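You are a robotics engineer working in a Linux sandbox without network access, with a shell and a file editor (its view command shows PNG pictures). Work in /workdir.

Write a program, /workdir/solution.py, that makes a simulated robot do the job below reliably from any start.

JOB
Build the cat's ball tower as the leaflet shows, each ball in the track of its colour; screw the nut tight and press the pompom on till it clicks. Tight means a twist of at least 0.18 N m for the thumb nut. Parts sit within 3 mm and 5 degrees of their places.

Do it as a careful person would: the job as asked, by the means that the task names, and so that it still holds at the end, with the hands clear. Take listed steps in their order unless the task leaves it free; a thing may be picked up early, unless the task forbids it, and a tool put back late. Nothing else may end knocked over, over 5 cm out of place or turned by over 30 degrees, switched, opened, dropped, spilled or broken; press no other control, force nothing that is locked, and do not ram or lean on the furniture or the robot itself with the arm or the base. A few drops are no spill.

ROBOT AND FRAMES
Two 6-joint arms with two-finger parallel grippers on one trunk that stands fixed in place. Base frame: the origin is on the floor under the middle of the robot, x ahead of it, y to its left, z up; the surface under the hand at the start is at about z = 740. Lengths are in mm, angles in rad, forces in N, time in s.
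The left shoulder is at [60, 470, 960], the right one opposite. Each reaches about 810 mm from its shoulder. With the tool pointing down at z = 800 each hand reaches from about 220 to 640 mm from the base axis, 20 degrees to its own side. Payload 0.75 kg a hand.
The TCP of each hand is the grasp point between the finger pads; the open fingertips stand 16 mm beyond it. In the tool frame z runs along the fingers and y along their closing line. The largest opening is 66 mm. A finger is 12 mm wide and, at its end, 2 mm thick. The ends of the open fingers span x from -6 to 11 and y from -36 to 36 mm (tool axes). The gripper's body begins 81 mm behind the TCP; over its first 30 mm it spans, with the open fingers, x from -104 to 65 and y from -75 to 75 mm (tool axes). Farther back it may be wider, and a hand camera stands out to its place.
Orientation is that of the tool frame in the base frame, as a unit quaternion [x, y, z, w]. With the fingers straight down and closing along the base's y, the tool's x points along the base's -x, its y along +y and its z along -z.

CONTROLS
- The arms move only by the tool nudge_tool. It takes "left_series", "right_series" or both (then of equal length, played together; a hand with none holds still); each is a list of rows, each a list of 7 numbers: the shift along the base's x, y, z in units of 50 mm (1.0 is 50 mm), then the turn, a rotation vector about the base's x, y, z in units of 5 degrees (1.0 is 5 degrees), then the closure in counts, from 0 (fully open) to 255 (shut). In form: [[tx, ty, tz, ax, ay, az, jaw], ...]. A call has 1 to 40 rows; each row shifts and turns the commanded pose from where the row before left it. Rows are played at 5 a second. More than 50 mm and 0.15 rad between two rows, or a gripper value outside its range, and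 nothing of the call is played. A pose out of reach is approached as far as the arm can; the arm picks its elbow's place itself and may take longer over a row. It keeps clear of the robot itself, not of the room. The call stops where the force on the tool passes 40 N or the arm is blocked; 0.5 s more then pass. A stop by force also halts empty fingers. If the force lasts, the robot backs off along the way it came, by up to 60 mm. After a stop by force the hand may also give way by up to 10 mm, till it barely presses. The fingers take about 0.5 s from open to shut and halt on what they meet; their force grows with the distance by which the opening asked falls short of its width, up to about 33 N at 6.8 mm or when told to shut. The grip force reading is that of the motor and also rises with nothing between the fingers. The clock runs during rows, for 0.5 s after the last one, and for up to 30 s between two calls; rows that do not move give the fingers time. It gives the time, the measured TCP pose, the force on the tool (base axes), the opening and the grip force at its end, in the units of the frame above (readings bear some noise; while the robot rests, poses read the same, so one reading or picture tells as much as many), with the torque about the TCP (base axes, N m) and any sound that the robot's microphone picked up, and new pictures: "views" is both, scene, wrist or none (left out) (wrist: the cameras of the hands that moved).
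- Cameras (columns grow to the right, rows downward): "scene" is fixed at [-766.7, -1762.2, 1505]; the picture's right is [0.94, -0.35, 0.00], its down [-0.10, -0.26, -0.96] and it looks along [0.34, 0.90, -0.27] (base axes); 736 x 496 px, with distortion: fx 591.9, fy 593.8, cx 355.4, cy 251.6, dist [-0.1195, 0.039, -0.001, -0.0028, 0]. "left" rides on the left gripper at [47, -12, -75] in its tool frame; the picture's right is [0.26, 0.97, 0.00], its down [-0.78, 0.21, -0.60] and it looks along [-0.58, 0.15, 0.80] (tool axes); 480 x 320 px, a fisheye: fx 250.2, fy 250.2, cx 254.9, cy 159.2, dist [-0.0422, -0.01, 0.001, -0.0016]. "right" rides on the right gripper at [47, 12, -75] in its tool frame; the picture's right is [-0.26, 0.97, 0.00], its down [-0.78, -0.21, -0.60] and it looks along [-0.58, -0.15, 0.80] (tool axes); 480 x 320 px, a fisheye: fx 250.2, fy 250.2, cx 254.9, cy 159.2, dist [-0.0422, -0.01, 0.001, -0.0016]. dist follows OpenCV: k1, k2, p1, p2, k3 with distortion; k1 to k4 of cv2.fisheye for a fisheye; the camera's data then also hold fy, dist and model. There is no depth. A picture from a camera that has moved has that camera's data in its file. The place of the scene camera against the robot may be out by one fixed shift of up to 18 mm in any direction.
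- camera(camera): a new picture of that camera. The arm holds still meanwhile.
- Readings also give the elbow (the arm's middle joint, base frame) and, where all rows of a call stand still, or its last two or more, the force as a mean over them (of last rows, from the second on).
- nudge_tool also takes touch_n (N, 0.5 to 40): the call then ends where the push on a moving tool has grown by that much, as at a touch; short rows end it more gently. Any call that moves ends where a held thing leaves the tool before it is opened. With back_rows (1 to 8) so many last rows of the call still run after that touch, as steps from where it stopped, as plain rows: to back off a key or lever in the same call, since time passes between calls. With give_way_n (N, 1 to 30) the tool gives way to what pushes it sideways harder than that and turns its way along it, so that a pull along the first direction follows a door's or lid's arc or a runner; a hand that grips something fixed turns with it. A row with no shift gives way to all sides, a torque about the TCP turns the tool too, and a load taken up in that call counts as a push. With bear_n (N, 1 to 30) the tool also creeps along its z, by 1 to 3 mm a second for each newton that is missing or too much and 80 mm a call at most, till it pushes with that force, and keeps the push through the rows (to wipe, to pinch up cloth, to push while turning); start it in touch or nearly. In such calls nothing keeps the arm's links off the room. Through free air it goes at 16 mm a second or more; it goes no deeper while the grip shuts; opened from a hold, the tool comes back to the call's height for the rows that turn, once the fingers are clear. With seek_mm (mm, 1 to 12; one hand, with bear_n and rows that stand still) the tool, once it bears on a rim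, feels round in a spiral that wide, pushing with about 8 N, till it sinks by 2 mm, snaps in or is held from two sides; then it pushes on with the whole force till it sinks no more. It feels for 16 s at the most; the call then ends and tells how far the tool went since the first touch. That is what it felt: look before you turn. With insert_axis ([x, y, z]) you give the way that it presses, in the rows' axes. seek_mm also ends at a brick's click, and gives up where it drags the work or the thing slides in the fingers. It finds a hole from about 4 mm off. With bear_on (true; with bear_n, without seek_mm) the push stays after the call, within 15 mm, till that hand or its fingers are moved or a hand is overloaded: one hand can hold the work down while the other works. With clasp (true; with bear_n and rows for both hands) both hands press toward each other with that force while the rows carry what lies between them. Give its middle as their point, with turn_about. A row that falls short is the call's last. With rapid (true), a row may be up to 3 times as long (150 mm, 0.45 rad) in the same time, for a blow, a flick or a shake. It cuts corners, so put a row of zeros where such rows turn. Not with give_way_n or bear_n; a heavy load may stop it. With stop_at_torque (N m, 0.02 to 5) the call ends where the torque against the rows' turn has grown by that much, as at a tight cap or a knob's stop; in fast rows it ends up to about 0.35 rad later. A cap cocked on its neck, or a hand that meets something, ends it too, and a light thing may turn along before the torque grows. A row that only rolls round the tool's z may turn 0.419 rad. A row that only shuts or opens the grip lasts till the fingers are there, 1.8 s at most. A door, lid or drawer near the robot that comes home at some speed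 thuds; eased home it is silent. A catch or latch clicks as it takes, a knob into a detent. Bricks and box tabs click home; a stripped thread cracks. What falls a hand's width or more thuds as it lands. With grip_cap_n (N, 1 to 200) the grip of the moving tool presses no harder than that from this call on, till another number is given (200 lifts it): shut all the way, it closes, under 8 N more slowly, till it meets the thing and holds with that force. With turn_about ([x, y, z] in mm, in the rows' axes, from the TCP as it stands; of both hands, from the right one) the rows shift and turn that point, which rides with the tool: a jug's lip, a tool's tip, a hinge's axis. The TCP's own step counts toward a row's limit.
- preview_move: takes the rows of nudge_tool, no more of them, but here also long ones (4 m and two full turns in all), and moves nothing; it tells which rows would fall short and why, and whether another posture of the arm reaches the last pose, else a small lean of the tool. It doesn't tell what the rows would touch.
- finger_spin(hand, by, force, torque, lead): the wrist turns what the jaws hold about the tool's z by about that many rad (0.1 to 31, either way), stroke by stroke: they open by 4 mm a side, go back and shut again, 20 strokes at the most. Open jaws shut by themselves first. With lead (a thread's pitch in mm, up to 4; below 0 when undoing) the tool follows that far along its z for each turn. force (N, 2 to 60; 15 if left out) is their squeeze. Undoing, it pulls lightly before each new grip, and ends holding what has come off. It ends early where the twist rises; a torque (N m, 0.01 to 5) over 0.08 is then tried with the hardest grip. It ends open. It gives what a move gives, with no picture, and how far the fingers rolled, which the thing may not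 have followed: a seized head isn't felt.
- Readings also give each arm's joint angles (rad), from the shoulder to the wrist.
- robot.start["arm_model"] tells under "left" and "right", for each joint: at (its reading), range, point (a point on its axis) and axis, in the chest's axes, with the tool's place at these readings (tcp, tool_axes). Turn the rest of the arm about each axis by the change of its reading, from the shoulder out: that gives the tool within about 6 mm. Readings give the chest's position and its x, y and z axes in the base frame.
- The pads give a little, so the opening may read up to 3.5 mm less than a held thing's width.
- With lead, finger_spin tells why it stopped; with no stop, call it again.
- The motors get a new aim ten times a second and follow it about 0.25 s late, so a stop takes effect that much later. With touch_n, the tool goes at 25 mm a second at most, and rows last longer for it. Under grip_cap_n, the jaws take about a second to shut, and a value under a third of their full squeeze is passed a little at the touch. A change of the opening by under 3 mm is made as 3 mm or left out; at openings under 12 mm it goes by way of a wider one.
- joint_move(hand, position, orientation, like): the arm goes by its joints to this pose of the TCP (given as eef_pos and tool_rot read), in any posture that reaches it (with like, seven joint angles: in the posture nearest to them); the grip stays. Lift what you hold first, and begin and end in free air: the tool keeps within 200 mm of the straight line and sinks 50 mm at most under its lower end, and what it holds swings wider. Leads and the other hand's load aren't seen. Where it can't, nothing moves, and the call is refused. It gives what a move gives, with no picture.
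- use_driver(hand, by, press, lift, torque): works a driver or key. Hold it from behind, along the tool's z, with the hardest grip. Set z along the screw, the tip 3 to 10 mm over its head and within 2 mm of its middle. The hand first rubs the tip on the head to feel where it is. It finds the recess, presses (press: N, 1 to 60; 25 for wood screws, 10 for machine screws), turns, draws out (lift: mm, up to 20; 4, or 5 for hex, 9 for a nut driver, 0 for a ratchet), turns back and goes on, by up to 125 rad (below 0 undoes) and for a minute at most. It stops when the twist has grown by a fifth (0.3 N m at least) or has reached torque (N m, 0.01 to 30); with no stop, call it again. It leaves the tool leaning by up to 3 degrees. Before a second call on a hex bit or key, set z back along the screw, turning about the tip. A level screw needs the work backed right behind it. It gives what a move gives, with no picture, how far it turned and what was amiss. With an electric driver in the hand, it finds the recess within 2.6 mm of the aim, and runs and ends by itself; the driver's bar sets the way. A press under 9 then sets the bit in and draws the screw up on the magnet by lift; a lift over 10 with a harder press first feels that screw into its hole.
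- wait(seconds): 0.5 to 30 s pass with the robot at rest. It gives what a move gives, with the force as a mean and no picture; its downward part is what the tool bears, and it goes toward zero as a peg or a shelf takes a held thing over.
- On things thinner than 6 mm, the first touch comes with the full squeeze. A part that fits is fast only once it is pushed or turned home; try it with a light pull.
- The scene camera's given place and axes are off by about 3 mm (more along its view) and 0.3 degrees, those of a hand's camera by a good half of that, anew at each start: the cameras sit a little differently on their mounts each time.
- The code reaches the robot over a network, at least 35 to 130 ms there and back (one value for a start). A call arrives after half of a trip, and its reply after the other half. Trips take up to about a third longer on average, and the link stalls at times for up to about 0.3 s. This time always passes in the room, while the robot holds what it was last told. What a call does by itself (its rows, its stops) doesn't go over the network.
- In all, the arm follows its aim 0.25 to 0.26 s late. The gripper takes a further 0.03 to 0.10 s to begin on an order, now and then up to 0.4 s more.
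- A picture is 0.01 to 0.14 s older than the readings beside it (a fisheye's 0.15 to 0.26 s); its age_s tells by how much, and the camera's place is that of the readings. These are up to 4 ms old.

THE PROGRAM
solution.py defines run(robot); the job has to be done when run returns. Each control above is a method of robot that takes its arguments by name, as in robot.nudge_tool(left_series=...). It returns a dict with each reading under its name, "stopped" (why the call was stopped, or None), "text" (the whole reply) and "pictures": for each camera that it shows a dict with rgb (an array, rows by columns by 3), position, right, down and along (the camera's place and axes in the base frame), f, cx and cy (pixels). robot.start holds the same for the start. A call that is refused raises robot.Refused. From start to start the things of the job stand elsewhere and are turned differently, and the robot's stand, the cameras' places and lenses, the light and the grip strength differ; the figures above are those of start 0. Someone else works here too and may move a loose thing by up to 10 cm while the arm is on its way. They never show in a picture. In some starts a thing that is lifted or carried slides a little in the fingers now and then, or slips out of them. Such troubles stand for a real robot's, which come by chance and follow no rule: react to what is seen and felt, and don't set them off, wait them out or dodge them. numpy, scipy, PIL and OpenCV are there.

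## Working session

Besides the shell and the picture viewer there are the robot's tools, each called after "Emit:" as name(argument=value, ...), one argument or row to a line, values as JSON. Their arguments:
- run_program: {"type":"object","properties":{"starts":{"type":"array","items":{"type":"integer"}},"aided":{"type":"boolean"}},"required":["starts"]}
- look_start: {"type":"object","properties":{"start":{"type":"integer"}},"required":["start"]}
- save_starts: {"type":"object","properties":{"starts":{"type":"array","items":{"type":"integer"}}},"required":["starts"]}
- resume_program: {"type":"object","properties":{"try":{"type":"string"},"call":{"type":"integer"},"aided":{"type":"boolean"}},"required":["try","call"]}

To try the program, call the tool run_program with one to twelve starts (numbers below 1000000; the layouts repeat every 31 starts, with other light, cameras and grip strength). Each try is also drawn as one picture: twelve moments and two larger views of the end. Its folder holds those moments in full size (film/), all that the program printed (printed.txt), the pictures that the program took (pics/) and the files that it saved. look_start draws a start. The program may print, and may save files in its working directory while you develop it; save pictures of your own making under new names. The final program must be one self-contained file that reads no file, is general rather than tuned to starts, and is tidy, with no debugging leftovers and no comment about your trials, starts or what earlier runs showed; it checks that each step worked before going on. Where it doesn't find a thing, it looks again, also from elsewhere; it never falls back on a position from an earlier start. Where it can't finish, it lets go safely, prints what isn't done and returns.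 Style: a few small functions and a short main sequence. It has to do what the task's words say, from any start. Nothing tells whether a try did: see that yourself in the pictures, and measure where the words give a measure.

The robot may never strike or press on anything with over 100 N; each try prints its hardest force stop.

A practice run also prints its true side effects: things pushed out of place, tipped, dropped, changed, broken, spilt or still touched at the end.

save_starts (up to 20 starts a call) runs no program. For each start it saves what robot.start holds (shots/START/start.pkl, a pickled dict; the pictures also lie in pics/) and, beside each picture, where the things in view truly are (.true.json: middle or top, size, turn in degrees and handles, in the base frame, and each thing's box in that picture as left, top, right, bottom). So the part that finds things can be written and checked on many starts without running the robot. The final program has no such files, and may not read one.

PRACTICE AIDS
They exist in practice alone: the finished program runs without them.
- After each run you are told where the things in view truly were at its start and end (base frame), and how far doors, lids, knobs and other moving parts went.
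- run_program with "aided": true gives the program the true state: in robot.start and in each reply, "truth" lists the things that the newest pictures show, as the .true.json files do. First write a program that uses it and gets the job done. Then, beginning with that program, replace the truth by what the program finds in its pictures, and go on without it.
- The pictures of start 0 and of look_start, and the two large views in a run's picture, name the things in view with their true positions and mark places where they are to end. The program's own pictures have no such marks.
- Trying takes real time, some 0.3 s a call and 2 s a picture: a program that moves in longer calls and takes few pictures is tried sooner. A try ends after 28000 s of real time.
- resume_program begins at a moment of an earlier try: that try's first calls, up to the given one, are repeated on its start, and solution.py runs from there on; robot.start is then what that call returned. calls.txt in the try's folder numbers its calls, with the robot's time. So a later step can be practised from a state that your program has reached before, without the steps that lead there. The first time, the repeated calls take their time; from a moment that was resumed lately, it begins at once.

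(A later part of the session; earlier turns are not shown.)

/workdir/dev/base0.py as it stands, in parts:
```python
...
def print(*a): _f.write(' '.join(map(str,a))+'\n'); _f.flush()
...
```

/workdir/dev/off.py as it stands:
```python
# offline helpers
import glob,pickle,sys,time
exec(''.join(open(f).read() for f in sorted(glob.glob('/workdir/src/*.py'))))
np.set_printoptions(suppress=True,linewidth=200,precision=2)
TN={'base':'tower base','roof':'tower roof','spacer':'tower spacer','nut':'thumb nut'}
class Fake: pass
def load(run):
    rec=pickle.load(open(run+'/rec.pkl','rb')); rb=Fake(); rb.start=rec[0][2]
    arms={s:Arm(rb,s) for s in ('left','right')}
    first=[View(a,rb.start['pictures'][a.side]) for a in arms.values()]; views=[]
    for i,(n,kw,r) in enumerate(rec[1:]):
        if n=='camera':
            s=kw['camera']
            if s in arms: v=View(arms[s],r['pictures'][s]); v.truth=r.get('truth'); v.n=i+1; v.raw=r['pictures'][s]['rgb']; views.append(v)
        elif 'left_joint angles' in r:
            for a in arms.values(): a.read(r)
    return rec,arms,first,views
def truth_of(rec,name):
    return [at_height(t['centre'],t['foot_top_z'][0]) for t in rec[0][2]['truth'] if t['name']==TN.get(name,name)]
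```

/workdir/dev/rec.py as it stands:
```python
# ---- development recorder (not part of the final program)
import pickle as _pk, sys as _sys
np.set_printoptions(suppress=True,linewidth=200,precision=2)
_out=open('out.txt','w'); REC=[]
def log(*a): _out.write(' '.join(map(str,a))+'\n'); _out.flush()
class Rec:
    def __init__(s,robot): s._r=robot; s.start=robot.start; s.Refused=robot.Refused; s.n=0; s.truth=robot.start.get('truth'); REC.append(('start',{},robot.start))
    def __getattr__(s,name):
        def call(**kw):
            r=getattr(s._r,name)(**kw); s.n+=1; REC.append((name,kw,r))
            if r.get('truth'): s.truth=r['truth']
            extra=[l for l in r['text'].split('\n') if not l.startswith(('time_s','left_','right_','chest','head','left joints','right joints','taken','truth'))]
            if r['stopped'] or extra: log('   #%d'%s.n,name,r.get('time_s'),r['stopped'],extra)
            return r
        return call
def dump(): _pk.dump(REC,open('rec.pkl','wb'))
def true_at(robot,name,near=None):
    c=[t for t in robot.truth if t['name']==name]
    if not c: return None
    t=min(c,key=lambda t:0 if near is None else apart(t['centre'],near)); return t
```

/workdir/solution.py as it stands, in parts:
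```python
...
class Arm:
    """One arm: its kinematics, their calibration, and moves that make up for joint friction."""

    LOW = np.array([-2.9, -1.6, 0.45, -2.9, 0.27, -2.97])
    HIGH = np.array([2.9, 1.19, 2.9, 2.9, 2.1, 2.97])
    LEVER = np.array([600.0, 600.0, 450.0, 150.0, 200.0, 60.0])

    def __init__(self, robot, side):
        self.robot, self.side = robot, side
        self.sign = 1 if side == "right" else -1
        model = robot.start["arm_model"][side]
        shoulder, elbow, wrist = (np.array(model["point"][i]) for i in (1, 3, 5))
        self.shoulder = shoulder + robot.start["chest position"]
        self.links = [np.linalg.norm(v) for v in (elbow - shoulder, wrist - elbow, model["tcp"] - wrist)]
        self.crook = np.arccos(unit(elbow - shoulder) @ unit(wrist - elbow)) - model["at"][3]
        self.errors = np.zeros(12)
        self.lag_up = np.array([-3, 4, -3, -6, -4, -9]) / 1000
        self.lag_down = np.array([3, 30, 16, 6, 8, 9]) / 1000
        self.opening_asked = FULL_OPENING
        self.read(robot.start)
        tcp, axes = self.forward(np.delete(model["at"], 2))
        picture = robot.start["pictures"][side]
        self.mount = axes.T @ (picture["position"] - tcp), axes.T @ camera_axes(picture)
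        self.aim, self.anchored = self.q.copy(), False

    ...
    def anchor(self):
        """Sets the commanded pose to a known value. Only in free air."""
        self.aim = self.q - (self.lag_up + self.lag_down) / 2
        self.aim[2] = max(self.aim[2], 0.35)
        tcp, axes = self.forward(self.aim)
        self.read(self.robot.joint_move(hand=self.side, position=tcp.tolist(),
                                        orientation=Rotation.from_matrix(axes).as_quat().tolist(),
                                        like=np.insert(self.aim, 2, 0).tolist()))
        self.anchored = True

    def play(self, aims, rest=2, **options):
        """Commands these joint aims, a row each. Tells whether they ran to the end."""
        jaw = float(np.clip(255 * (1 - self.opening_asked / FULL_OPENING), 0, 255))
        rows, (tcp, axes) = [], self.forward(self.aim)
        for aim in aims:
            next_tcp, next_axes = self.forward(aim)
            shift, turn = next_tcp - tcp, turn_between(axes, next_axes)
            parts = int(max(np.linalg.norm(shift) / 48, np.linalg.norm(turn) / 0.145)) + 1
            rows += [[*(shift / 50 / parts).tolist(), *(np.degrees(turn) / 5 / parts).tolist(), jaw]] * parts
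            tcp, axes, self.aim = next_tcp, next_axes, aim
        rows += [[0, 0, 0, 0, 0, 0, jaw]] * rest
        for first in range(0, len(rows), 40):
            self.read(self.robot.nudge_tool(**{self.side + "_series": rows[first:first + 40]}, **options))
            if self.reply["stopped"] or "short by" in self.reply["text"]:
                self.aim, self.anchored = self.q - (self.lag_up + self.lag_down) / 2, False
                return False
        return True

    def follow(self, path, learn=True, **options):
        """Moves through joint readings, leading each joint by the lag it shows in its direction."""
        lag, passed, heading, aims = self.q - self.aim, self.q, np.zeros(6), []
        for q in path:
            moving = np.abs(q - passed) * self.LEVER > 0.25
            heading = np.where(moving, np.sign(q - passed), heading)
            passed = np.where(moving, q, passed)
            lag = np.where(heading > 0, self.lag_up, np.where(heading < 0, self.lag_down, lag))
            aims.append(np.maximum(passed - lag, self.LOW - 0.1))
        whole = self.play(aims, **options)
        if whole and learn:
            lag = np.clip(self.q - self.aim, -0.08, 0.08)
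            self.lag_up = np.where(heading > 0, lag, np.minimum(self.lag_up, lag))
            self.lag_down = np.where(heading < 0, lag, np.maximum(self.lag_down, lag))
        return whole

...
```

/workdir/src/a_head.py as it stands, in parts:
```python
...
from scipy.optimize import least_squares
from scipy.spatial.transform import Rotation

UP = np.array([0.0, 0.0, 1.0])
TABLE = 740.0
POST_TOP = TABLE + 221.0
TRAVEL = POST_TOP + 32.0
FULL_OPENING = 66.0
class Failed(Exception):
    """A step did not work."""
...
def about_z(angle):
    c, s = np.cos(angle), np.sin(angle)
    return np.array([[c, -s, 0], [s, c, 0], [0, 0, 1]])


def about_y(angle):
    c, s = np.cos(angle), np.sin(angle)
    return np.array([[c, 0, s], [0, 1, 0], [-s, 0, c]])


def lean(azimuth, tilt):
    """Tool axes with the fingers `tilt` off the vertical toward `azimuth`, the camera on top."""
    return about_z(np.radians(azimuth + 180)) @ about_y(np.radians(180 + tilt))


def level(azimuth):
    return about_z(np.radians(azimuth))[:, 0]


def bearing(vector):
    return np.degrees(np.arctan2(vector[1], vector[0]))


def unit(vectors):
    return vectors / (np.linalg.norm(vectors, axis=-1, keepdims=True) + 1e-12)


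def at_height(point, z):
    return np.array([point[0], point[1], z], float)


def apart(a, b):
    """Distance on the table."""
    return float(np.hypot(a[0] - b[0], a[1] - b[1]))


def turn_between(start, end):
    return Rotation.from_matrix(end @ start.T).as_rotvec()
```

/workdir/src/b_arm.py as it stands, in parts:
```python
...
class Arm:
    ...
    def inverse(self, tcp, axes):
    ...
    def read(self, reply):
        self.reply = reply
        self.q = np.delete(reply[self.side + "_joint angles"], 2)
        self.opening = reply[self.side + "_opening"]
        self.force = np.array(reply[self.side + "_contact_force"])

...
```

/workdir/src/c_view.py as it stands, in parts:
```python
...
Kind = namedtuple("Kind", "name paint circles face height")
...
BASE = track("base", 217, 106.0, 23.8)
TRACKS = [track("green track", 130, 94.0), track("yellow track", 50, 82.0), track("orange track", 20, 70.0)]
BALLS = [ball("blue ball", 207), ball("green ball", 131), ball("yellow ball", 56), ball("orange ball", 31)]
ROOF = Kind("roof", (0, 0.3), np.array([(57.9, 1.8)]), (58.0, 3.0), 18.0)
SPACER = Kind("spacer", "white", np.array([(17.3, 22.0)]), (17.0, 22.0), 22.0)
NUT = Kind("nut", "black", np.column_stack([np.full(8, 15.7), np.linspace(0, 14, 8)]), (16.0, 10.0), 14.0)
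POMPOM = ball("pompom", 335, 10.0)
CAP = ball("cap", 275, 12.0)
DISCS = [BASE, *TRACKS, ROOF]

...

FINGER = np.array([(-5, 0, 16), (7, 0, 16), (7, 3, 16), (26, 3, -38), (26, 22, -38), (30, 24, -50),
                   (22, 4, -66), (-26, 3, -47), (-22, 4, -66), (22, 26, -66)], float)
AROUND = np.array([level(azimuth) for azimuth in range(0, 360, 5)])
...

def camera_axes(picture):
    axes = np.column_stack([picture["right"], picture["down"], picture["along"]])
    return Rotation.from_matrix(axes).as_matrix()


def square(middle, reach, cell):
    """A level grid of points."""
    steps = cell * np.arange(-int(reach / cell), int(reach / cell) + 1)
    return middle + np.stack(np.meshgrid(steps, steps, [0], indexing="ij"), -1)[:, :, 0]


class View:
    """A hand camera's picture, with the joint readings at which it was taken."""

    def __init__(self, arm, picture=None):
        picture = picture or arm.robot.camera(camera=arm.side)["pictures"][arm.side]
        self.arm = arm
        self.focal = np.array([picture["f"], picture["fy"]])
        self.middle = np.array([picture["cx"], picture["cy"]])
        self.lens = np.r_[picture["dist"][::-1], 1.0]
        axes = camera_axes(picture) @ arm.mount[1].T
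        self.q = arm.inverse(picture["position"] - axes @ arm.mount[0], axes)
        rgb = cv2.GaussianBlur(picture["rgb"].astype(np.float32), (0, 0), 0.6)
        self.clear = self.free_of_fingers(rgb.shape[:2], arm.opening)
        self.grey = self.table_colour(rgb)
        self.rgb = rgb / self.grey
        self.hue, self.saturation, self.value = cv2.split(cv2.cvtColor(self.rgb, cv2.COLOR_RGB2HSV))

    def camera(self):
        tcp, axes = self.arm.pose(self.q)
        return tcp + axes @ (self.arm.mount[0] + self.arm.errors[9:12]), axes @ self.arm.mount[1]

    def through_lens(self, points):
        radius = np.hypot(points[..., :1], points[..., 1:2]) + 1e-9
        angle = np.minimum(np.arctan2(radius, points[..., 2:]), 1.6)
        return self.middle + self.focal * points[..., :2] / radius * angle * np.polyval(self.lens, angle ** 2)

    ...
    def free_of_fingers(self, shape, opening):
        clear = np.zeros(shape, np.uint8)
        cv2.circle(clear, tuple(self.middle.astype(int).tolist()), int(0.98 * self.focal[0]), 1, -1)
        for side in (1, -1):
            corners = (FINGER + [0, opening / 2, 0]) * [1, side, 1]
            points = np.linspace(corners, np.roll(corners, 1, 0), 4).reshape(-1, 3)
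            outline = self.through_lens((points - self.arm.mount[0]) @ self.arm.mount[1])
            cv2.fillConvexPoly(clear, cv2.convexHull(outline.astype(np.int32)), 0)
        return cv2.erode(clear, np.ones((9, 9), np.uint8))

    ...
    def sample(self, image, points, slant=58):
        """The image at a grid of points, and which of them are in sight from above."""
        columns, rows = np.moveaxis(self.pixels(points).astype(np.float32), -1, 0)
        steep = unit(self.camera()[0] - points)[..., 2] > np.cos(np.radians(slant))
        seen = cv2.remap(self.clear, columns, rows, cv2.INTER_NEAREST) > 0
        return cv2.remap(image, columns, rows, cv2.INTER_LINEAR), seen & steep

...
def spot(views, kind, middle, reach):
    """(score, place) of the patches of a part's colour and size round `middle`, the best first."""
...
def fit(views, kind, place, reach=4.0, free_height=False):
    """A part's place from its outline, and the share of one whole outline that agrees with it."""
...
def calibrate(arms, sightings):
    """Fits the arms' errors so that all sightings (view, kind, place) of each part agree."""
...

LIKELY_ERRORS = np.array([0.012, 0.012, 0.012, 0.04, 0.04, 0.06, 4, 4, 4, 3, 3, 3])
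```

View /workdir/tmp/m.png

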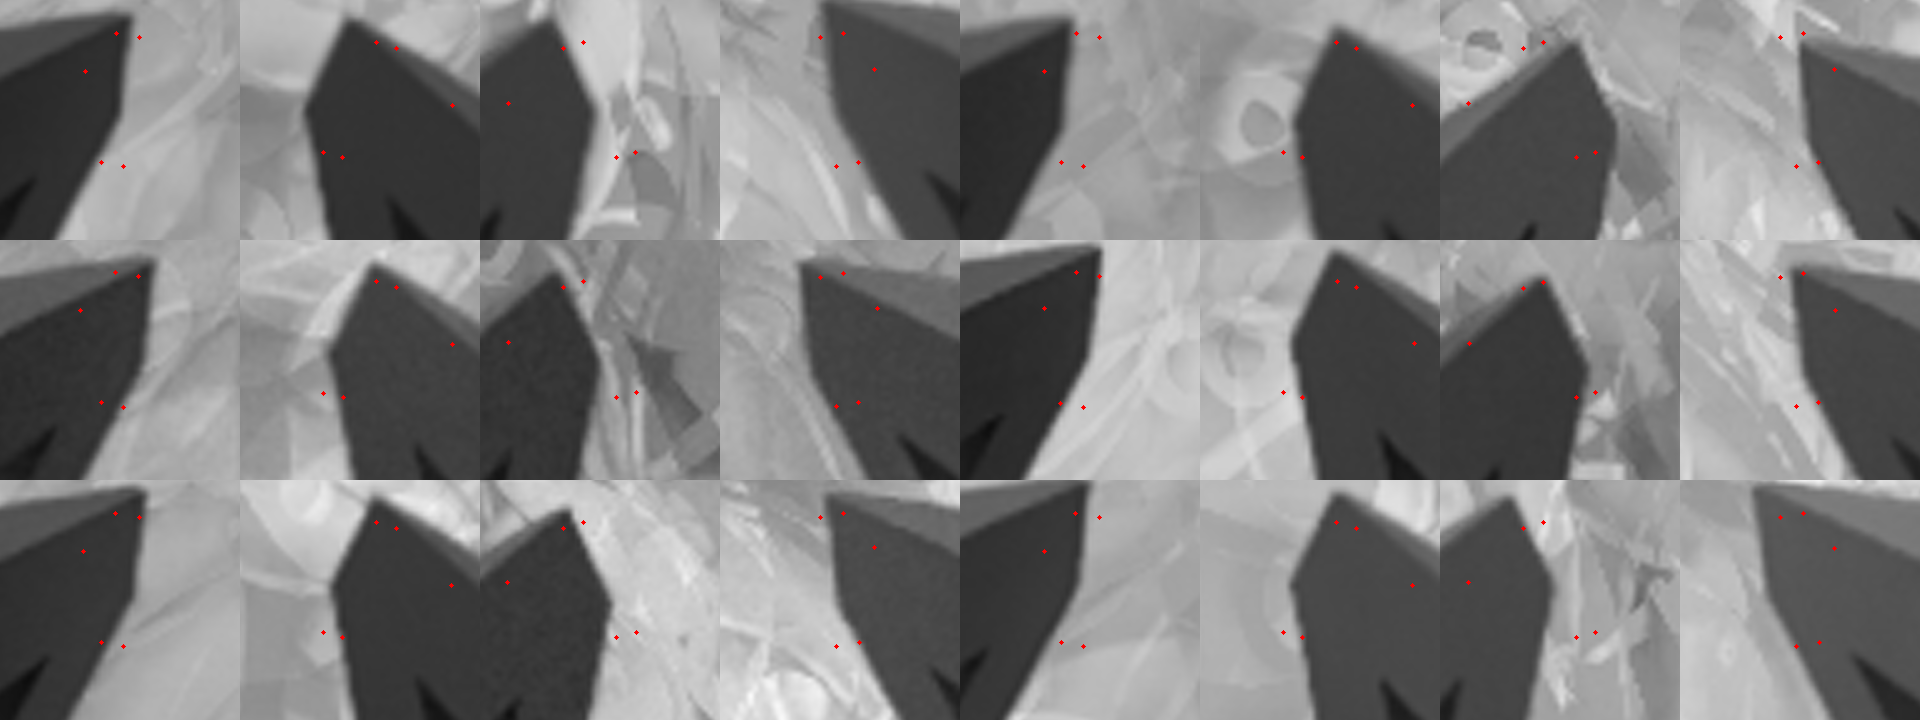

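```bash
cd /workdir
cat > tmp/t8.py <<'E'
exec(open('dev/off.py').read())
rec,arms,first,views=load('runs/008_start1')
a=arms['left']; cmd=None; prev=None
for i,(n,kw,r) in enumerate(rec[1:],1):
    if n=='joint_move' and kw['hand']=='left': cmd=(np.array(kw['position']),Rotation.from_quat(kw['orientation']).as_matrix())
    if n=='nudge_tool' and 'left_series' in kw:
        for row in kw['left_series']: cmd=(cmd[0]+50*np.array(row[:3]),Rotation.from_rotvec(np.radians(5*np.array(row[3:6]))).as_matrix()@cmd[1])
        q=np.delete(r['left_joint angles'],2); aim=a.inverse(*cmd)
        if prev and 24<i<44 or 52<i<63: print(i,len(kw['left_series']),'daim',((aim-prev[1])*1000).round().astype(int),'dq',((q-prev[0])*1000).round().astype(int),'lag',((q-aim)*1000).round().astype(int))
        prev=q,aim
E
python tmp/t8.py
```

```text
25 3 daim [  0 -24  11  -4  -6   6] dq [ 0  0  0 -3 -3  5] lag [ 3 29  3  1  5 -1]
26 3 daim [ 0 -3  7  0 -3  0] dq [ 0 -4  7 -2 -4  2] lag [ 3 29  4 -1  4  1]
28 10 daim [  88  236 -255   82 -348 -488] dq [  83  210 -239   84 -347 -483] lag [-2  3 19  2  4  5]
29 3 daim [ 2  2 -5 -2  0  0] dq [ 4  3 -7 -7  0  0] lag [-1  3 17 -3  4  5]
30 3 daim [ -5 -26  16   5   0   0] dq [-2  0 12  1 -9  1] lag [ 2 29 13 -7 -5  6]
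31 3 daim [  3  -1 -13   4   8   0] dq [-2  0 -7  7  9 -7] lag [-3 30 20 -3 -4 -1]
32 3 daim [ 2 -1 -3 -4  0 10] dq [ 2  0 -7  0  2 11] lag [-3 31 15  0 -2  0]
33 3 daim [ 0 -1  6 -3 -9  0] dq [ 0 -1  0  0 -4 -5] lag [-4 31  9  4  3 -5]
34 3 daim [ 0  0  4 -3  0  0] dq [ 0  0  0  0 -3  0] lag [-4 31  4  7  0 -5]
36 7 daim [-222  -13   42   57  -97 -116] dq [-222   -9   38   56  -89 -117] lag [-5 34  0  7  8 -6]
37 3 daim [  7  -4   4 -10  -5  12] dq [  7   0   2 -12  -5  14] lag [-5 38 -2  5  9 -3]
38 3 daim [ 0 -4  2  2  0  0] dq [ 4 -4  2 -5 -2  3] lag [-1 38 -2 -2  7  0]
39 3 daim [-4  0  0  7 12 -5] dq [-2 -3  7 10  2 -9] lag [ 1 35  5  1 -4 -4]
40 3 daim [ -2  35 -17  -7   0   0] dq [-3  7 -9 -5  3  0] lag [ 0  7 13  3 -1 -4]
41 3 daim [  6 -34  18   4 -13   0] dq [  1  -7   9   2 -10   2] lag [-5 34  4  1  2 -2]
43 29 daim [-503 -580  460  457  870 2519] dq [-494 -597  461  454  864 2520] lag [ 3 17  6 -2 -4 -1]
53 3 daim [  4 -12   9   0  -9   5] dq [  0 -14   7  -2   0  11] lag [-4 31  5 -2  4 -1]
54 3 daim [ 1 29  2  0 -3 -6] dq [  0   0   9  -1 -11  -4] lag [-5  2 12 -3 -5  1]
55 3 daim [  1   2 -15   2   9   0] dq [ 0  0 -2  0  6 -3] lag [-6  0 25 -5 -8 -2]
56 3 daim [ 1  2 -5  2  2  0] dq [ 4  0 -9  0  3  3] lag [-2 -1 21 -7 -7  1]
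57 3 daim [-5  2 13  2  0  0] dq [-4  5  0  5  5 -3] lag [-1  2  8 -4 -2 -2]
59 12 daim [-453  -98  172  213 -240  -63] dq [-448  -75  166  209 -239  -53] lag [ 4 25  2 -8 -2  7]
60 3 daim [-5 29  6  4  0 -7] dq [-4  7  4  2  0 -8] lag [  5   3   0 -10  -2   6]
62 24 daim [  228  -342    95  -812   649 -1866] dq [  217  -327    99  -798   646 -1869] lag [-6 18  4  4 -5  3]
```

```bash
cd /workdir && cat > tmp/t8.py <<'E'
exec(open('dev/off.py').read())
rec,arms,first,views=load('runs/008_start1')
for v in views[:8]:
    r=rec[v.n-1][2]; a=v.arm; q=np.delete(r[a.side+'_joint angles'],2); q2=a.inverse(np.array(r[a.side+'_eef_pos']),Rotation.from_quat(r[a.side+'_tool_rot']).as_matrix())
    print(((v.q-q)*1000).round(1),((q2-q)*1000).round(1))
# resting right arm while the left works
print(np.array([np.delete(r['right_joint angles'],2) for n,k,r in rec[10:30] if 'right_joint angles' in r])[::2]*1000)
print(rec[30][2]['text'][:600])
E
python tmp/t8.py
```

```text
[ 7.   5.2 -2.7 -1.6  4.9  5.4] [ 1.   1.2  0.2 -0.8 -1.6  0.2]
[ 5.8  1.8  1.  -3.8  6.   8.7] [ 0.1  0.9 -0.   0.8  0.3  2.5]
[ 6.3 -0.1  3.2 -9.6  3.1 12.8] [-0.   1.3 -1.8  2.8  0.8  0.6]
[ 5.1  4.  -3.1 -2.   6.6  6.6] [-0.8  2.2 -2.   1.7  0.9 -0.2]
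[ 5.5  0.3  1.  -6.7  3.4  9.5] [ 1.2  0.9 -1.5 -0.5  1.5  1.8]
[ 4.8  0.1  2.1 -9.4  1.6 10.7] [ 0.2  1.4 -1.4  2.2  0.5 -0. ]
[ 3.7 -3.   8.5 -4.8 -5.   4.7] [ 0.9  1.2 -0.2 -1.5  0.2  2.5]
[ 1.7 -3.6  6.3 -2.7 -3.5  1.1] [ 0.6  0.4  0.6 -0.8 -0.9  0.1]
[[ 475. -187. 1871.    2. 1445.   -9.]
 [ 475. -187. 1873.    2. 1445.   -9.]
 [ 475. -188. 1873.    2. 1445.   -9.]
 [ 475. -188. 1873.    2. 1445.   -9.]
 [ 475. -188. 1873.    2. 1445.   -9.]
 [ 475. -190. 1873.    2. 1445.  -10.]
 [ 475. -190. 1873.    3. 1445.  -10.]
 [ 473. -190. 1873.    3. 1445.  -10.]
 [ 473. -190. 1874.    3. 1445.  -10.]]
time_s: 46.8
left_eef_pos: [338.2, -61.4, 1001.0]
left_tool_rot: [0.861, -0.338, 0.356, 0.137]
left_contact_force: [1.1, -2.9, -0.2]
left_mean force: [1.4, -3.05, -0.13]
left_torque: [0.05, 0.0, 0.03]
left_opening: 65.9
left_finger_force: 0.1
left_joint angles: [1.192, 0.422, 0.0, 1.372, -0.51, 0.682, -2.409]
left_elbow: [126.0, 304.9, 1209.0]
right_eef_pos: [329.1, -331.6, 1032.7]
right_tool_rot: [-0.239, 0.971, 0.003, 0.007]
right_contact_force: [0.0, 0.3, 0.6]
right_mean force: [0.39, 0.16, -0.42]
right_torque: [-0.02, -0.03, -0.02]
right_opening: 65.9
right_finger_force: 0.2
right_joint an
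```

```bash
cd /workdir && cat > tmp/t8.py <<'E'
exec(open('dev/off.py').read())
for s in (1,3):
  rec,arms,first,views=load('runs/008_start%d'%s)
  for side in ('left','right'):
    a=arms[side]; print(side,'mount',a.mount[0])
    for r,p in [(rec[0][2],rec[0][2]['pictures'][side])]+[(rec[v.n-1][2],rec[v.n][2]['pictures'][side]) for v in views if v.arm is a][:9:2]:
        R=Rotation.from_quat(r[side+'_tool_rot']).as_matrix(); d=p['position']-np.array(r[side+'_eef_pos'])
        print('  ',R.T@d,np.degrees(turn_between(a.mount[1],R.T@camera_axes(p))),'world',d-R@[47,12*a.sign,-75])
E
python tmp/t8.py
```

```text
left mount [ 47.72 -13.3  -74.4 ]
   [ 47.57 -12.9  -74.68] [0.02 0.11 0.07] world [-0.58 -0.89 -0.32]
   [ 46.21 -12.26 -75.08] [0.22 0.04 0.04] world [-0.73 -0.07 -0.39]
   [ 45.97 -11.55 -75.17] [0.18 0.04 0.2 ] world [-0.96 -0.11 -0.6 ]
   [ 46.56 -11.83 -74.88] [ 0.1  -0.03  0.04] world [-0.28  0.02 -0.39]
   [ 46.6  -11.74 -74.6 ] [ 0.09 -0.06  0.08] world [-0.24 -0.12 -0.56]
   [ 46.57 -11.57 -74.84] [ 0.09 -0.04  0.06] world [-0.47 -0.03 -0.42]
right mount [ 47.27  12.83 -75.63]
   [ 47.31  13.08 -75.79] [ 0.05  0.06 -0.03] world [-0.3   1.08  0.78]
   [ 47.53  12.45 -75.01] [0.1  0.15 0.04] world [0.57 0.26 0.32]
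   [ 47.56  12.07 -75.27] [0.08 0.01 0.04] world [0.21 0.05 0.58]
   [ 47.56  12.85 -75.48] [ 0.11  0.18 -0.08] world [0.69 0.54 0.7 ]
   [ 47.37  12.44 -75.51] [ 0.2   0.18 -0.03] world [ 0.38 -0.24  0.62]
   [ 47.41  12.24 -75.65] [ 0.21 -0.06  0.01] world [-0.09 -0.23  0.77]
left mount [ 47.62 -13.14 -74.54]
   [ 47.87 -13.24 -74.82] [ 0.03  0.04 -0.02] world [-0.88 -1.23 -0.19]
   [ 46.16 -12.01 -75.14] [ 0.08 -0.04  0.11] world [-0.72 -0.25 -0.37]
   [ 46.29 -11.79 -74.94] [0.09 0.04 0.04] world [-0.51  0.   -0.55]
   [ 46.61 -11.7  -74.82] [ 0.07 -0.01 -0.02] world [-0.32 -0.11 -0.4 ]
   [ 46.87 -11.43 -74.55] [0.17 0.   0.05] world [-0.45 -0.43 -0.4 ]
   [ 46.71 -11.48 -74.63] [ 0.04 -0.01  0.12] world [-0.46 -0.26 -0.46]
right mount [ 47.13  13.02 -75.56]
   [ 47.11  13.08 -75.74] [ 0.03  0.11 -0.02] world [-0.1   1.09  0.73]
   [ 47.71  12.15 -75.27] [ 0.1  -0.06 -0.13] world [0.34 0.3  0.63]
   [ 47.18  12.04 -75.21] [ 0.16  0.06 -0.01] world [-0.   -0.04  0.28]
   [ 47.64  12.75 -75.37] [ 0.04  0.09 -0.02] world [0.62 0.56 0.64]
   [ 47.74  12.46 -75.24] [ 0.1   0.01 -0.  ] world [0.57 0.15 0.69]
   [ 46.98  11.77 -75.96] [ 0.09 -0.02 -0.02] world [-0.28  0.47  0.82]
```

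```bash
cd /workdir && cat > tmp/t8.py <<'E'
exec(open('dev/off.py').read())
rec,arms,first,views=load('runs/008_start1')
for n,k,r in rec[8:30]:
    if 'right_joint angles' in r: print(r['time_s'],(np.delete(r['right_joint angles'],2)*1000).round().astype(int),r['right_eef_pos'],r['right_tool_rot'])
print(rec[0][2]['arm_model']['right'])
E
python tmp/t8.py
```

```text
19.2 [ 475 -187 1871    2 1445   -9] [329.3, -331.2, 1032.0] [-0.239, 0.971, 0.002, 0.006]
20.4 [ 475 -187 1871    2 1445   -9] [329.3, -331.2, 1032.0] [-0.239, 0.971, 0.002, 0.006]
21.6 [ 475 -187 1871    2 1445   -9] [329.2, -331.2, 1032.0] [-0.239, 0.971, 0.002, 0.006]
22.9 [ 475 -187 1871    2 1445   -9] [329.1, -331.3, 1032.0] [-0.239, 0.971, 0.002, 0.006]
24.1 [ 475 -187 1873    2 1445   -9] [329.1, -331.3, 1032.0] [-0.239, 0.971, 0.002, 0.006]
25.3 [ 475 -188 1873    2 1445   -9] [329.0, -331.3, 1032.0] [-0.239, 0.971, 0.002, 0.006]
26.6 [ 475 -188 1873    2 1445   -9] [329.0, -331.3, 1032.0] [-0.239, 0.971, 0.002, 0.006]
28.9 [ 475 -188 1873    2 1445   -9] [329.3, -331.4, 1032.2] [-0.239, 0.971, 0.002, 0.006]
30.2 [ 475 -188 1873    2 1445   -9] [329.3, -331.4, 1032.3] [-0.239, 0.971, 0.002, 0.006]
31.4 [ 475 -188 1873    2 1445   -9] [329.3, -331.4, 1032.3] [-0.239, 0.971, 0.002, 0.007]
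34.2 [ 475 -188 1873    2 1445   -9] [329.2, -331.5, 1032.3] [-0.239, 0.971, 0.002, 0.007]
35.4 [ 475 -190 1873    2 1445  -10] [329.2, -331.5, 1032.4] [-0.239, 0.971, 0.002, 0.007]
36.6 [ 475 -190 1873    2 1445  -10] [329.2, -331.5, 1032.4] [-0.239, 0.971, 0.002, 0.007]
37.9 [ 475 -190 1873    3 1445  -10] [329.2, -331.5, 1032.4] [-0.239, 0.971, 0.002, 0.007]
39.1 [ 475 -190 1873    3 1445  -10] [329.2, -331.5, 1032.5] [-0.239, 0.971, 0.002, 0.007]
40.4 [ 473 -190 1873    3 1445  -10] [329.2, -331.5, 1032.5] [-0.239, 0.971, 0.002, 0.007]
41.6 [ 473 -190 1873    3 1445  -10] [329.1, -331.5, 1032.5] [-0.239, 0.971, 0.002, 0.007]
44.4 [ 473 -190 1874    3 1445  -10] [329.1, -331.6, 1032.6] [-0.239, 0.971, 0.003, 0.007]
45.6 [ 473 -190 1874    3 1445  -10] [329.1, -331.6, 1032.6] [-0.239, 0.971, 0.003, 0.007]
{'at': [0.88575, 0.17034, 0.0, 1.44199, 0.00035, 1.54619, 0.88122], 'range': [[-3.05433, 3.05433], [-1.81514, 1.22173], [0.0, 0.0], [0.03491, 3.10669], [-3.05433, 3.05433], [-1.8326, 2.19911], [-3.05433, 3.05433]], 'point': [[60.0, -470.0, -48.0], [60.0, -470.0, 0.0], [60.0, -470.0, 0.0], [129.3, -385.2, 285.6], [255.7, -230.4, 277.3], [319.0, -153.1, 273.2], [317.8, -154.4, 168.4]], 'axis': [[0.0, 0.0, 1.0], [-0.7744, 0.6327, 0.0], [0.0, 0.0, 0.0], [-0.7744, 0.6327, 0.0], [0.6322, 0.7737, -0.0414], [-0.7743, 0.6328, 0.0004], [-0.0109, -0.0128, -0.9999]], 'slides': [False, False, False, False, False, False, False], 'tcp': [316.9, -155.6, 73.4], 'tool_axes': [[-0.9999, -0.0036, 0.0102], [-0.0037, 0.9999, -0.0128], [-0.0101, -0.0128, -0.9999]]}
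```

```bash
cd /workdir && cat > src/b_arm.py <<'E'


# ---------------------------------------------------------------- arms

GRIP = np.array([-1.5, 0.0, 9.0])
# Joint offsets, the shoulder's shift, and the hand camera's shift and turn on its mount.
LIKELY_ERRORS = np.repeat([0.012, 0.045, 4.0, 3.0, 0.003], 3)


class Arm:
    """One arm: its kinematics, their calibration, and moves that make up for joint friction.

    Moves steer `held`, a point in tool axes: the middle of the grip, or the foot of a gripped part.
    """

    LOW = np.array([-2.9, -1.6, 0.45, -2.9, 0.27, -2.97])
    HIGH = np.array([2.9, 1.19, 2.9, 2.9, 2.1, 2.97])
    LEVER = np.array([600.0, 600.0, 450.0, 150.0, 200.0, 60.0])

    def __init__(self, robot, side):
        self.robot, self.side = robot, side
        self.sign = 1 if side == "right" else -1
        model = robot.start["arm_model"][side]
        shoulder, elbow, wrist = (np.array(model["point"][i]) for i in (1, 3, 5))
        self.shoulder = shoulder + robot.start["chest position"]
        self.links = [np.linalg.norm(v) for v in (elbow - shoulder, wrist - elbow, model["tcp"] - wrist)]
        self.crook = np.arccos(unit(elbow - shoulder) @ unit(wrist - elbow)) - model["at"][3]
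        self.errors = np.zeros(len(LIKELY_ERRORS))
        self.lag_up = np.array([-3, 4, 0, -6, -4, -6]) / 1000
        self.lag_down = np.array([3, 26, 16, 4, 5, 6]) / 1000
        self.opening_asked, self.held = FULL_OPENING, GRIP
        self.read(robot.start)
        tcp, axes = self.forward(self.q)
        picture = robot.start["pictures"][side]
        camera = Rotation.from_matrix(np.column_stack([picture["right"], picture["down"], picture["along"]]))
        self.mount = axes.T @ (picture["position"] - tcp), axes.T @ camera.as_matrix()
        self.aim, self.anchored = self.q.copy(), False

    def forward(self, q):
        swing = about_z(self.sign * q[0])
        forearm = swing @ about_y(q[1] + q[2])
        axes = forearm @ about_z(self.sign * q[3]) @ about_y(q[4]) @ about_z(self.sign * q[5])
        upper = swing @ about_y(q[1] - self.crook)
        return self.shoulder + np.column_stack([upper[:, 2], forearm[:, 2], axes[:, 2]]) @ self.links, axes

    def inverse(self, tcp, axes):
        upper, fore, hand = self.links
        wrist = tcp - hand * axes[:, 2] - self.shoulder
        bend = np.arccos(np.clip((wrist @ wrist - upper ** 2 - fore ** 2) / (2 * upper * fore), -1, 1))
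        swing = np.arctan2(wrist[1], wrist[0])
        lift = (np.arctan2(np.hypot(*wrist[:2]), wrist[2])
                - np.arctan2(fore * np.sin(bend), upper + fore * np.cos(bend)))
        m = (about_z(swing) @ about_y(lift + bend)).T @ axes
        return np.array([self.sign * swing, lift + self.crook, bend - self.crook,
                         self.sign * np.arctan2(m[1, 2], m[0, 2]), np.arccos(np.clip(m[2, 2], -1, 1)),
                         self.sign * np.arctan2(m[2, 1], -m[2, 0])])

    def tool(self, q=None):
        """Where the TCP truly is at these joint readings, and the tool's axes."""
        tcp, axes = self.forward((self.q if q is None else q) + self.errors[:6])
        return tcp + self.errors[6:9], axes

    def pose(self, q=None):
        tcp, axes = self.tool(q)
        return tcp + axes @ self.held, axes

    def joints(self, point, axes):
        """The joint readings that truly give this pose."""
        return self.inverse(point - axes @ self.held - self.errors[6:9], axes) - self.errors[:6]

    def reaches(self, point, axes):
        q = self.joints(point, axes)
        return bool(np.all(q > self.LOW) and np.all(q < self.HIGH))

    def nearest(self, point, axes):
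        """The joint readings for a pose, drawn in toward the shoulder if it is too far out."""
        for _ in range(80):
            q = self.joints(point, axes)
            if q[2] > self.LOW[2] - 0.03:
                break
            point = point - 3 * level(self.outward(point))
        return q

    def outward(self, point):
        return bearing(point - self.shoulder)

    def facing(self, point, offset, tilt):
        """Tool axes for a point, turned by `offset` from the arm's own direction."""
        return lean(self.outward(point) + offset, tilt)

    def read(self, reply):
        self.reply = reply
        self.q = self.inverse(np.array(reply[self.side + "_eef_pos"]),
                              Rotation.from_quat(reply[self.side + "_tool_rot"]).as_matrix())
        self.opening = reply[self.side + "_opening"]
        self.force = np.array(reply[self.side + "_contact_force"])

    def lose_aim(self):
        self.aim, self.anchored = self.q - (self.lag_up + self.lag_down) / 2, False

    def anchor(self):
        """Sets the commanded pose to a known value. Only in free air."""
        self.lose_aim()
        self.aim[2] = max(self.aim[2], 0.35)
        tcp, axes = self.forward(self.aim)
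        self.read(self.robot.joint_move(hand=self.side, position=tcp.tolist(),
                                        orientation=Rotation.from_matrix(axes).as_quat().tolist(),
                                        like=np.insert(self.aim, 2, 0).tolist()))
        self.anchored = True

    def play(self, aims, rest=2, **options):
        """Commands these joint aims, a row each. Tells whether they ran to the end."""
        jaw = float(np.clip(255 * (1 - self.opening_asked / FULL_OPENING), 0, 255))
        rows, (tcp, axes) = [], self.forward(self.aim)
        for aim in aims:
            next_tcp, next_axes = self.forward(aim)
            shift, turn = next_tcp - tcp, turn_between(axes, next_axes)
            parts = int(max(np.linalg.norm(shift) / 48, np.linalg.norm(turn) / 0.145)) + 1
            rows += [[*(shift / 50 / parts).tolist(), *(np.degrees(turn) / 5 / parts).tolist(), jaw]] * parts
            tcp, axes, self.aim = next_tcp, next_axes, aim
        rows += [[0, 0, 0, 0, 0, 0, jaw]] * rest
        for first in range(0, len(rows), 40):
            self.read(self.robot.nudge_tool(**{self.side + "_series": rows[first:first + 40]}, **options))
            if self.reply["stopped"] or "short by" in self.reply["text"]:
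                self.lose_aim()
                return False
        return True

    def follow(self, path, learn=True, **options):
        """Moves through joint readings, leading each joint by the lag it shows in its direction."""
        lag, passed, heading, aims = self.q - self.aim, self.q, np.zeros(6), []
        for q in path:
            moving = np.abs(q - passed) * self.LEVER > 0.3
            heading = np.where(moving, np.sign(q - passed), heading)
            passed = np.where(moving, q, passed)
            lag = np.where(heading > 0, self.lag_up, np.where(heading < 0, self.lag_down, lag))
            aims.append(np.maximum(passed - lag, self.LOW - 0.1))
        whole = self.play(aims, **options)
        if whole and learn:
            lag = np.clip(self.q - self.aim, -0.08, 0.08)
            self.lag_up = np.where(heading > 0, lag, np.minimum(self.lag_up, lag))
            self.lag_down = np.where(heading < 0, lag, np.maximum(self.lag_down, lag))
        return whole

    def line(self, start, end, step):
        """Joint readings along the straight line between two poses."""
        turn = turn_between(start[1], end[1])
        count = int(max(np.linalg.norm(end[0] - start[0]), 300 * np.linalg.norm(turn)) / step) + 1
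        return [self.nearest(start[0] + s * (end[0] - start[0]), Rotation.from_rotvec(s * turn).as_matrix() @ start[1])
                for s in np.arange(1, count + 1) / count]

    def route(self, point, axes, height, step=30):
        """Joint readings that lead up to `height`, across, and down to a pose."""
        here = self.pose()
        up = self.line(here, (at_height(here[0], max(height, here[0][2])), here[1]), step)
        over = at_height(point, max(height, point[2])), axes
        end = self.nearest(*over)
        count = int(np.linalg.norm((end - up[-1]) * np.maximum(self.LEVER, 230)) / step) + 1
        return up + list(np.linspace(up[-1], end, count + 1)) + [end] + self.line(over, (point, axes), step)

    def go(self, point, axes=None, step=15, **options):
        """Moves in a straight line."""
        here = self.pose()
        return self.follow(self.line(here, (point, here[1] if axes is None else axes), step), **options)

    def travel(self, point, axes, height=TRAVEL):
        if not self.follow(self.route(point, axes, height)):
            raise Failed(f"the {self.side} arm was stopped on its way")

    def settle(self, point, axes, within, tries=6):
        """Corrects until the pose is met within so many mm."""
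        for _ in range(tries):
            now, now_axes = self.pose()
            if max(np.linalg.norm((now - point) * [1, 1, 0.7]), 50 * np.linalg.norm(turn_between(now_axes, axes))) < within:
                return
            self.follow([self.nearest(point, axes)])

    def set_opening(self, opening, **options):
        self.opening_asked = opening
        self.play([], rest=3, **options)

    def look(self):
        self.play([], rest=1, views="wrist")
        return View(self)

    def park(self):
        home = self.shoulder + [270, 0, 80]
        self.travel(home, self.facing(home, 180, 0))
E
python - <<'E'
s=open('/workdir/src/c_view.py').read()
a=s.index("    def __init__(self, arm, picture=None)"); b=s.index("        rgb = cv2.GaussianBlur")
s=s[:a]+'''    def __init__(self, arm):
        picture = arm.reply["pictures"][arm.side]
        self.arm, self.q = arm, arm.q
        self.focal = np.array([picture["f"], picture["fy"]])
        self.middle = np.array([picture["cx"], picture["cy"]])
        self.lens = np.r_[picture["dist"][::-1], 1.0]
'''+s[b:]
s=s.replace('''        tcp, axes = self.arm.pose(self.q)
        return tcp + axes @ (self.arm.mount[0] + self.arm.errors[9:12]), axes @ self.arm.mount[1]''','''        (tcp, axes), (position, turn), errors = self.arm.tool(self.q), self.arm.mount, self.arm.errors
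        return tcp + axes @ (position + errors[9:12]), axes @ cv2.Rodrigues(errors[12:])[0] @ turn''')
s=s.replace("self.through_lens((points - self.arm.mount[0]) @ self.arm.mount[1])","self.through_lens((points - self.arm.mount[0] - self.arm.errors[9:12]) @ self.arm.mount[1])")
a=s.index("def camera_axes"); b=s.index("def square"); s=s[:a]+s[b:]
s=s[:s.index("\n\nLIKELY_ERRORS = ")]
s=s.replace("[(-5, 0, 16), (7, 0, 16), (7, 3, 16), (26, 3, -38)","[(-6, 0, 17), (-6, 3, 17), (3, 0, 17), (3, 3, 17), (26, 3, -38)")
s=s.replace("DISCS = [","STAND = Kind(\"stand\", \"white\", np.array([(74.0, 8.0)]), (56.0, 8.0), 8.0)\nDISCS = [")
open('/workdir/src/c_view.py','w').write(s)
s=open('/workdir/src/a_head.py').read()
s=s.replace("from scipy.spatial.transform","from scipy.spatial import cKDTree\nfrom scipy.spatial.transform").replace("TRAVEL = POST_TOP + 32.0","TRAVEL = POST_TOP + 24.0")
open('/workdir/src/a_head.py','w').write(s)
E
cat > src/d_scene.py <<'E'


# ---------------------------------------------------------------- the table

# Where each hand looks from: x and y from the base, the hand's offset and its tilt.
LOOKOUTS = {"left": [(-130, 300, 60, 35), (10, 280, 35, 45), (-130, 120, 45, 35), (-150, -30, 20, 45),
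                     (-50, 30, -15, 47), (-130, 120, -45, 35), (10, 280, -35, 45)],
            "right": [(-130, -380, 60, 35), (20, -390, 35, 45), (170, -330, 20, 45), (20, -190, 50, 45),
                      (-130, 0, 25, 40), (-30, -30, -25, 45), (-140, -180, -70, 30), (120, -330, -25, 45),
                      (-60, -420, -40, 40)]}


def block(xs, ys, zs):
    steps = [np.linspace(low, high, int((high - low) / 13) + 2) for low, high in (xs, ys, zs)]
    return np.stack(np.meshgrid(*steps), -1).reshape(-1, 3)


BODY = np.vstack([block((-25, 25), (-75, 75), (-94, -81)), block((25, 65), (-30, 30), (-91, -78)),
                  block((-101, -25), (-26, 26), (-109, -96)), block((-111, -90), (-26, 26), (-140, -117))])


def hand_points(opening):
    finger = np.linspace(FINGER[[0, 1, 2, 3, 3, 1]], FINGER[[8, 9, 4, 4, 5, 6]], 8).reshape(-1, 3) + [0, opening / 2, 0]
    return np.vstack([finger, finger * [1, -1, 1], BODY])


def solid(place, radius, height):
    """Points that fill an upright cylinder."""
    rings = np.vstack([r * AROUND[::max(1, int(60 / (r + 5)))] for r in np.arange(radius, 0, -7)])
    return np.vstack([place + rings + z * UP for z in np.arange(height, 0, -8)])


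class Part:
    def __init__(self, kind, place):
        self.kind, self.place = kind, place


class Scene:
    """What is where: the tower so far, the loose parts, and all else that stands on the table."""

    def __init__(self, robot):
        self.left, self.right = self.arms = Arm(robot, "left"), Arm(robot, "right")
        self.base, self.stack, self.parts, self.clutter = None, [BASE], [], np.zeros((0, 3))
        self.wanted = [*TRACKS, ROOF, *BALLS, NUT, CAP, POMPOM] + [SPACER] * 4

    def top(self):
        return TABLE + sum(kind.height for kind in self.stack)

    def find_base(self):
        for arm, x, y in ((self.right, 350, -130), (self.left, 350, 80), (self.right, 350, -330)):
            point = np.array([x, y, TRAVEL + 30])
            arm.travel(point, arm.facing(point, -25 * arm.sign, 45))
            found = spot([arm.look()], BASE, point * [1, 1, 0] + [150, 0, TABLE], 300)
            arm.park()
            if found and found[0][0] > 0.6:
                self.base = found[0][1]
                return
        raise Failed("the tower's base was not found")

    def look_round(self, arms):
        views = []
        for arm in arms:
            arm.opening_asked = FULL_OPENING
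            for x, y, offset, tilt in LOOKOUTS[arm.side]:
                point = at_height(self.base + [x, y, 0], TRAVEL + 12)
                arm.travel(point, arm.facing(point, offset, tilt))
                views.append(arm.look())
            arm.park()
        return views

    def survey(self):
        """Finds the base, calibrates the arms on the round parts, and maps the table."""
        for arm in self.arms:
            arm.anchor()
            arm.park()
        self.find_base()
        views, sightings = self.look_round(self.arms), []
        for view in views:
            for kind in DISCS:
                for score, place in spot([view], kind, at_height(view.camera()[0], TABLE), 400)[:1]:
                    place, agreed = fit([view], kind, place, 14, free_height=True)
                    if score > 0.6 and agreed > 0.3 and abs(place[2] - TABLE) < 45:
                        sightings.append((view, kind, place))
        places, misses = calibrate(self.arms, sightings)
        log('cal', len(sightings), np.median(np.abs(misses)), *[np.r_[np.degrees(a.errors[:6]), a.errors[6:12]] for a in self.arms])
        self.base = places.get(BASE.name, self.base)
        self.map_table(views)

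    def map_table(self, views):
        self.parts = []
        for kind in {kind.name: kind for kind in self.wanted}.values():
            count = sum(other is kind for other in self.wanted)
            self.parts += [Part(kind, place) for place in self.locate(views, kind, self.base, 700)[:count]]
        stands = [Part(STAND, place) for _, place in spot(views, STAND, self.base + [-100, -300, 0], 200)[:1]]
        self.clutter = self.carve(views, self.parts + stands + [Part(BASE, self.base)])
        log('parts', [(p.kind.name, p.place.round()) for p in self.parts + stands], len(self.clutter))

    def locate(self, views, kind, middle, reach):
        """Places of the loose parts of this kind that these pictures show, the surest first."""
        found = []
        for score, place in spot(views, kind, middle, reach)[:8]:
            sighted = [view for view in views if view.sample(view.value, square(place, 1, 1))[1].all()] or views
            place, agreed = fit(sighted, kind, place, 5, free_height=kind in BALLS and len(views) > 1)
            share = agreed / len(sighted)
            if share > 0.3 and abs(place[2] - TABLE) < 12 and apart(place, self.base) > BASE.face[0]:
                found.append((score * share, place))
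        return [place for _, place in sorted(found, key=lambda item: -item[0])]

    def carve(self, views, known):
        """Points through which bare table is not seen and no known part stands."""
        grid, points = square(self.base, 640, 8), []
        bare = [((view.saturation < 0.14) & (np.abs(view.value - 0.92) < 0.3)).astype(np.float32) for view in views]
        for height in range(0, 160, 10):
            values, seen = np.array([view.sample(image, grid + height * UP)
                                     for view, image in zip(views, bare)]).swapaxes(0, 1)
            free = (values * seen).sum(0) > np.maximum(0.35 * seen.sum(0), 0.5)
            if height == 0:
                free = cv2.morphologyEx(free.astype(np.uint8), cv2.MORPH_OPEN, np.ones((2, 2)))
                for part in known:
                    free[np.linalg.norm(grid - part.place, axis=2) < part.kind.circles[:, 0].max() + 9] = 1
                _, patches = cv2.connectedComponents(free, connectivity=4)
                on_top = patches == patches[len(grid) // 2, len(grid) // 2]
                edge = cv2.convexHull(cv2.findNonZero(on_top.astype(np.uint8)))
                self.outline = grid[edge[:, 0, 1], edge[:, 0, 0], :2].astype(np.float32)
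                blocked = cv2.erode(cv2.fillConvexPoly(np.zeros_like(free), edge, 1), np.ones((3, 3))) > free
            blocked &= free == 0
            points.append(grid[blocked] + (height + 5) * UP)
        return np.vstack(points)

    def obstacles(self, without=(), tower=True):
        solids = [solid(part.place, part.kind.face[0], part.kind.height) for part in self.parts if part not in without]
        if tower:
            feet = TABLE + np.cumsum([0] + [kind.height for kind in self.stack])
            solids += [solid(at_height(self.base, z), kind.face[0], kind.height) for kind, z in zip(self.stack, feet)]
            solids.append(solid(self.base, 6, POST_TOP - TABLE))
        return cKDTree(np.vstack([self.clutter, *solids]))


def crowding(obstacles, points, margin=22.0):
    """Grows as these points come within the margin of anything."""
    gaps = obstacles.query(points, distance_upper_bound=margin)[0]
    return float(np.sum((1 - np.minimum(gaps, margin) / margin) ** 3))


def stances(arm, point, tilts, opening, obstacles, rise, signs=(1, -1)):
    """(cost, tool axes, side) of the ways to lean at a point and to rise from it, the roomiest first."""
    found, hand = [], hand_points(opening) - arm.held
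    for tilt in tilts:
        for offset in np.outer(signs, range(13, 110, 6)).ravel():
            axes = arm.facing(point, offset, tilt)
            if all(arm.reaches(point + z * UP, axes) for z in np.linspace(0, rise, 4)):
                cost = crowding(obstacles, point + hand @ axes.T) + abs(abs(offset) - 25) / 200 + abs(tilt - tilts[0]) / 100
                found.append((cost, axes, int(np.sign(offset))))
    return sorted(found, key=lambda stance: stance[0])
E
sed -i 's/free_height=kind in BALLS and len(views) > 1/free_height=any(kind is b for b in BALLS) and len(views) > 1/' src/d_scene.py
cat > tmp/exp.py <<'E'
LEANING=44
def pick(sc, arm, part, axes, gh, opening):
    arm.opening_asked=opening; k=part.kind
    arm.travel(part.place+(gh+70)*UP,axes)
    for z in (70,25):
        v=arm.look(); p=sc.locate([v],k,part.place,30); log('  look',k.name,z,p and p[0]-part.place, fit([v],k,p[0] if p else part.place,3,True)[0]-part.place)
        if p: part.place=p[0]
        arm.go(part.place+(gh+(25 if z==70 else 3))*UP,axes)
    g=part.place+gh*UP; n=arm.robot.n; arm.settle(g,axes,1.0); log('  settle',arm.robot.n-n,arm.pose()[0]-g,arm.force)
    arm.look(); arm.set_opening(0); log('  closed',arm.opening,arm.pose()[0]-g,arm.force)
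    tcp,ax=arm.tool(); arm.held=ax.T@(part.place-tcp); log('  held',arm.held)
    arm.go(arm.pose()[0]+30*UP,axes); v=arm.look(); p,ag=fit([v],k,arm.pose()[0],4,True); log('  inhand',p-arm.pose()[0],ag,arm.opening,arm.force)
def run(robot):
    robot=Rec(robot)
    try:
        sc=Scene(robot); sc.survey(); L,R=sc.arms
        for kind,bl in ((SPACER,BALLS[0]),(TRACKS[0],None),(SPACER,BALLS[1]),(TRACKS[1],None)):
            gh=15 if kind is not SPACER else 14
            opts=[]
            for part in sc.parts:
              if part.kind is kind:
                for arm in sc.arms:
                    ob=sc.obstacles([part]); seat=at_height(sc.base,sc.top()+gh)
                    for sg in (1,-1):
                        a=stances(arm,part.place+gh*UP,[LEANING],48,ob,70,[sg]); b=stances(arm,seat,[LEANING],48,sc.obstacles([part],False),POST_TOP+28-seat[2],[sg])
                        if a and b: opts.append((a[0][0]+b[0][0]+apart(part.place,arm.shoulder)/2000,part,arm,a[0][1],b[0][1]))
            c,part,arm,ax0,ax1=min(opts,key=lambda o:o[0]); log(kind.name,arm.side,part.place,c,bearing(ax0[:,2])-arm.outward(part.place),bearing(ax1[:,2])-arm.outward(sc.base))
            arm.travel(at_height(sc.base,TRAVEL),ax1); v=arm.look(); b,ag=fit([v],BASE,sc.base,4); log('  base',b-sc.base,ag); sc.base=b
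            pick(sc,arm,part,ax0,gh,48)
            top=at_height(sc.base,POST_TOP+14); arm.travel(top,ax1,POST_TOP+14); v=arm.look(); p,ag=fit([v],kind,arm.pose()[0],4,True); log('  inhand',p-arm.pose()[0],ag,arm.opening,arm.force)
            n=robot.n; arm.settle(at_height(top,POST_TOP+7),ax1,0.8); log('  settle',robot.n-n,arm.pose()[0]-top); arm.look()
            for z in [POST_TOP-8,POST_TOP-22,POST_TOP-36,POST_TOP-50]+list(np.linspace(POST_TOP-50,sc.top(),5)[1:]):
                t=at_height(top,z); arm.go(t,ax1,step=8); log('  down',round(z),arm.pose()[0]-t,arm.force,np.degrees(turn_between(ax1,arm.pose()[1])))
                if arm.pose()[0][2]-z>7: arm.look(); return
            arm.look(); arm.set_opening(46); arm.held=GRIP; sc.parts.remove(part); sc.stack.append(kind)
            arm.go(at_height(top,TRAVEL),ax1); arm.look(); log('  truth',[(t['name'],t['centre'],t['tilt']) for t in robot.truth if apart(t['centre'],sc.base)<100])
            if arm is L or not bl: arm.park()
            if bl:
                part=[p for p in sc.parts if p.kind is bl][0]; a=stances(R,part.place+16*UP,[20,10,30,40],50,sc.obstacles([part]),70); log(bl.name,a[0][0])
                pick(sc,R,part,a[0][1],16,50); R.held=GRIP
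                trk=sc.stack[-2]; t=at_height(sc.base-level(R.outward(sc.base))*(trk.face[0]-20.5),sc.top()-42+22+(8 if trk is BASE else 0)); ax=R.facing(t,25,30)
                R.travel(t+30*UP,ax); R.look(); R.go(t,ax); R.settle(t,ax,1.5); log('  ball',R.pose()[0]-t,R.force); R.look(); R.set_opening(42); R.look(); R.go(t+100*UP,ax); R.look(); sc.parts.remove(part); R.park()
    finally: dump()
E
cat > dev/build.sh <<'E'
#!/bin/bash
# dev build: src + recorder + experiment
cd /workdir; cat src/*.py dev/rec.py ${1:-tmp/exp.py} > solution.py; python -m py_compile solution.py
E
chmod +x dev/build.sh; dev/build.sh
```

```text
(no output)
```

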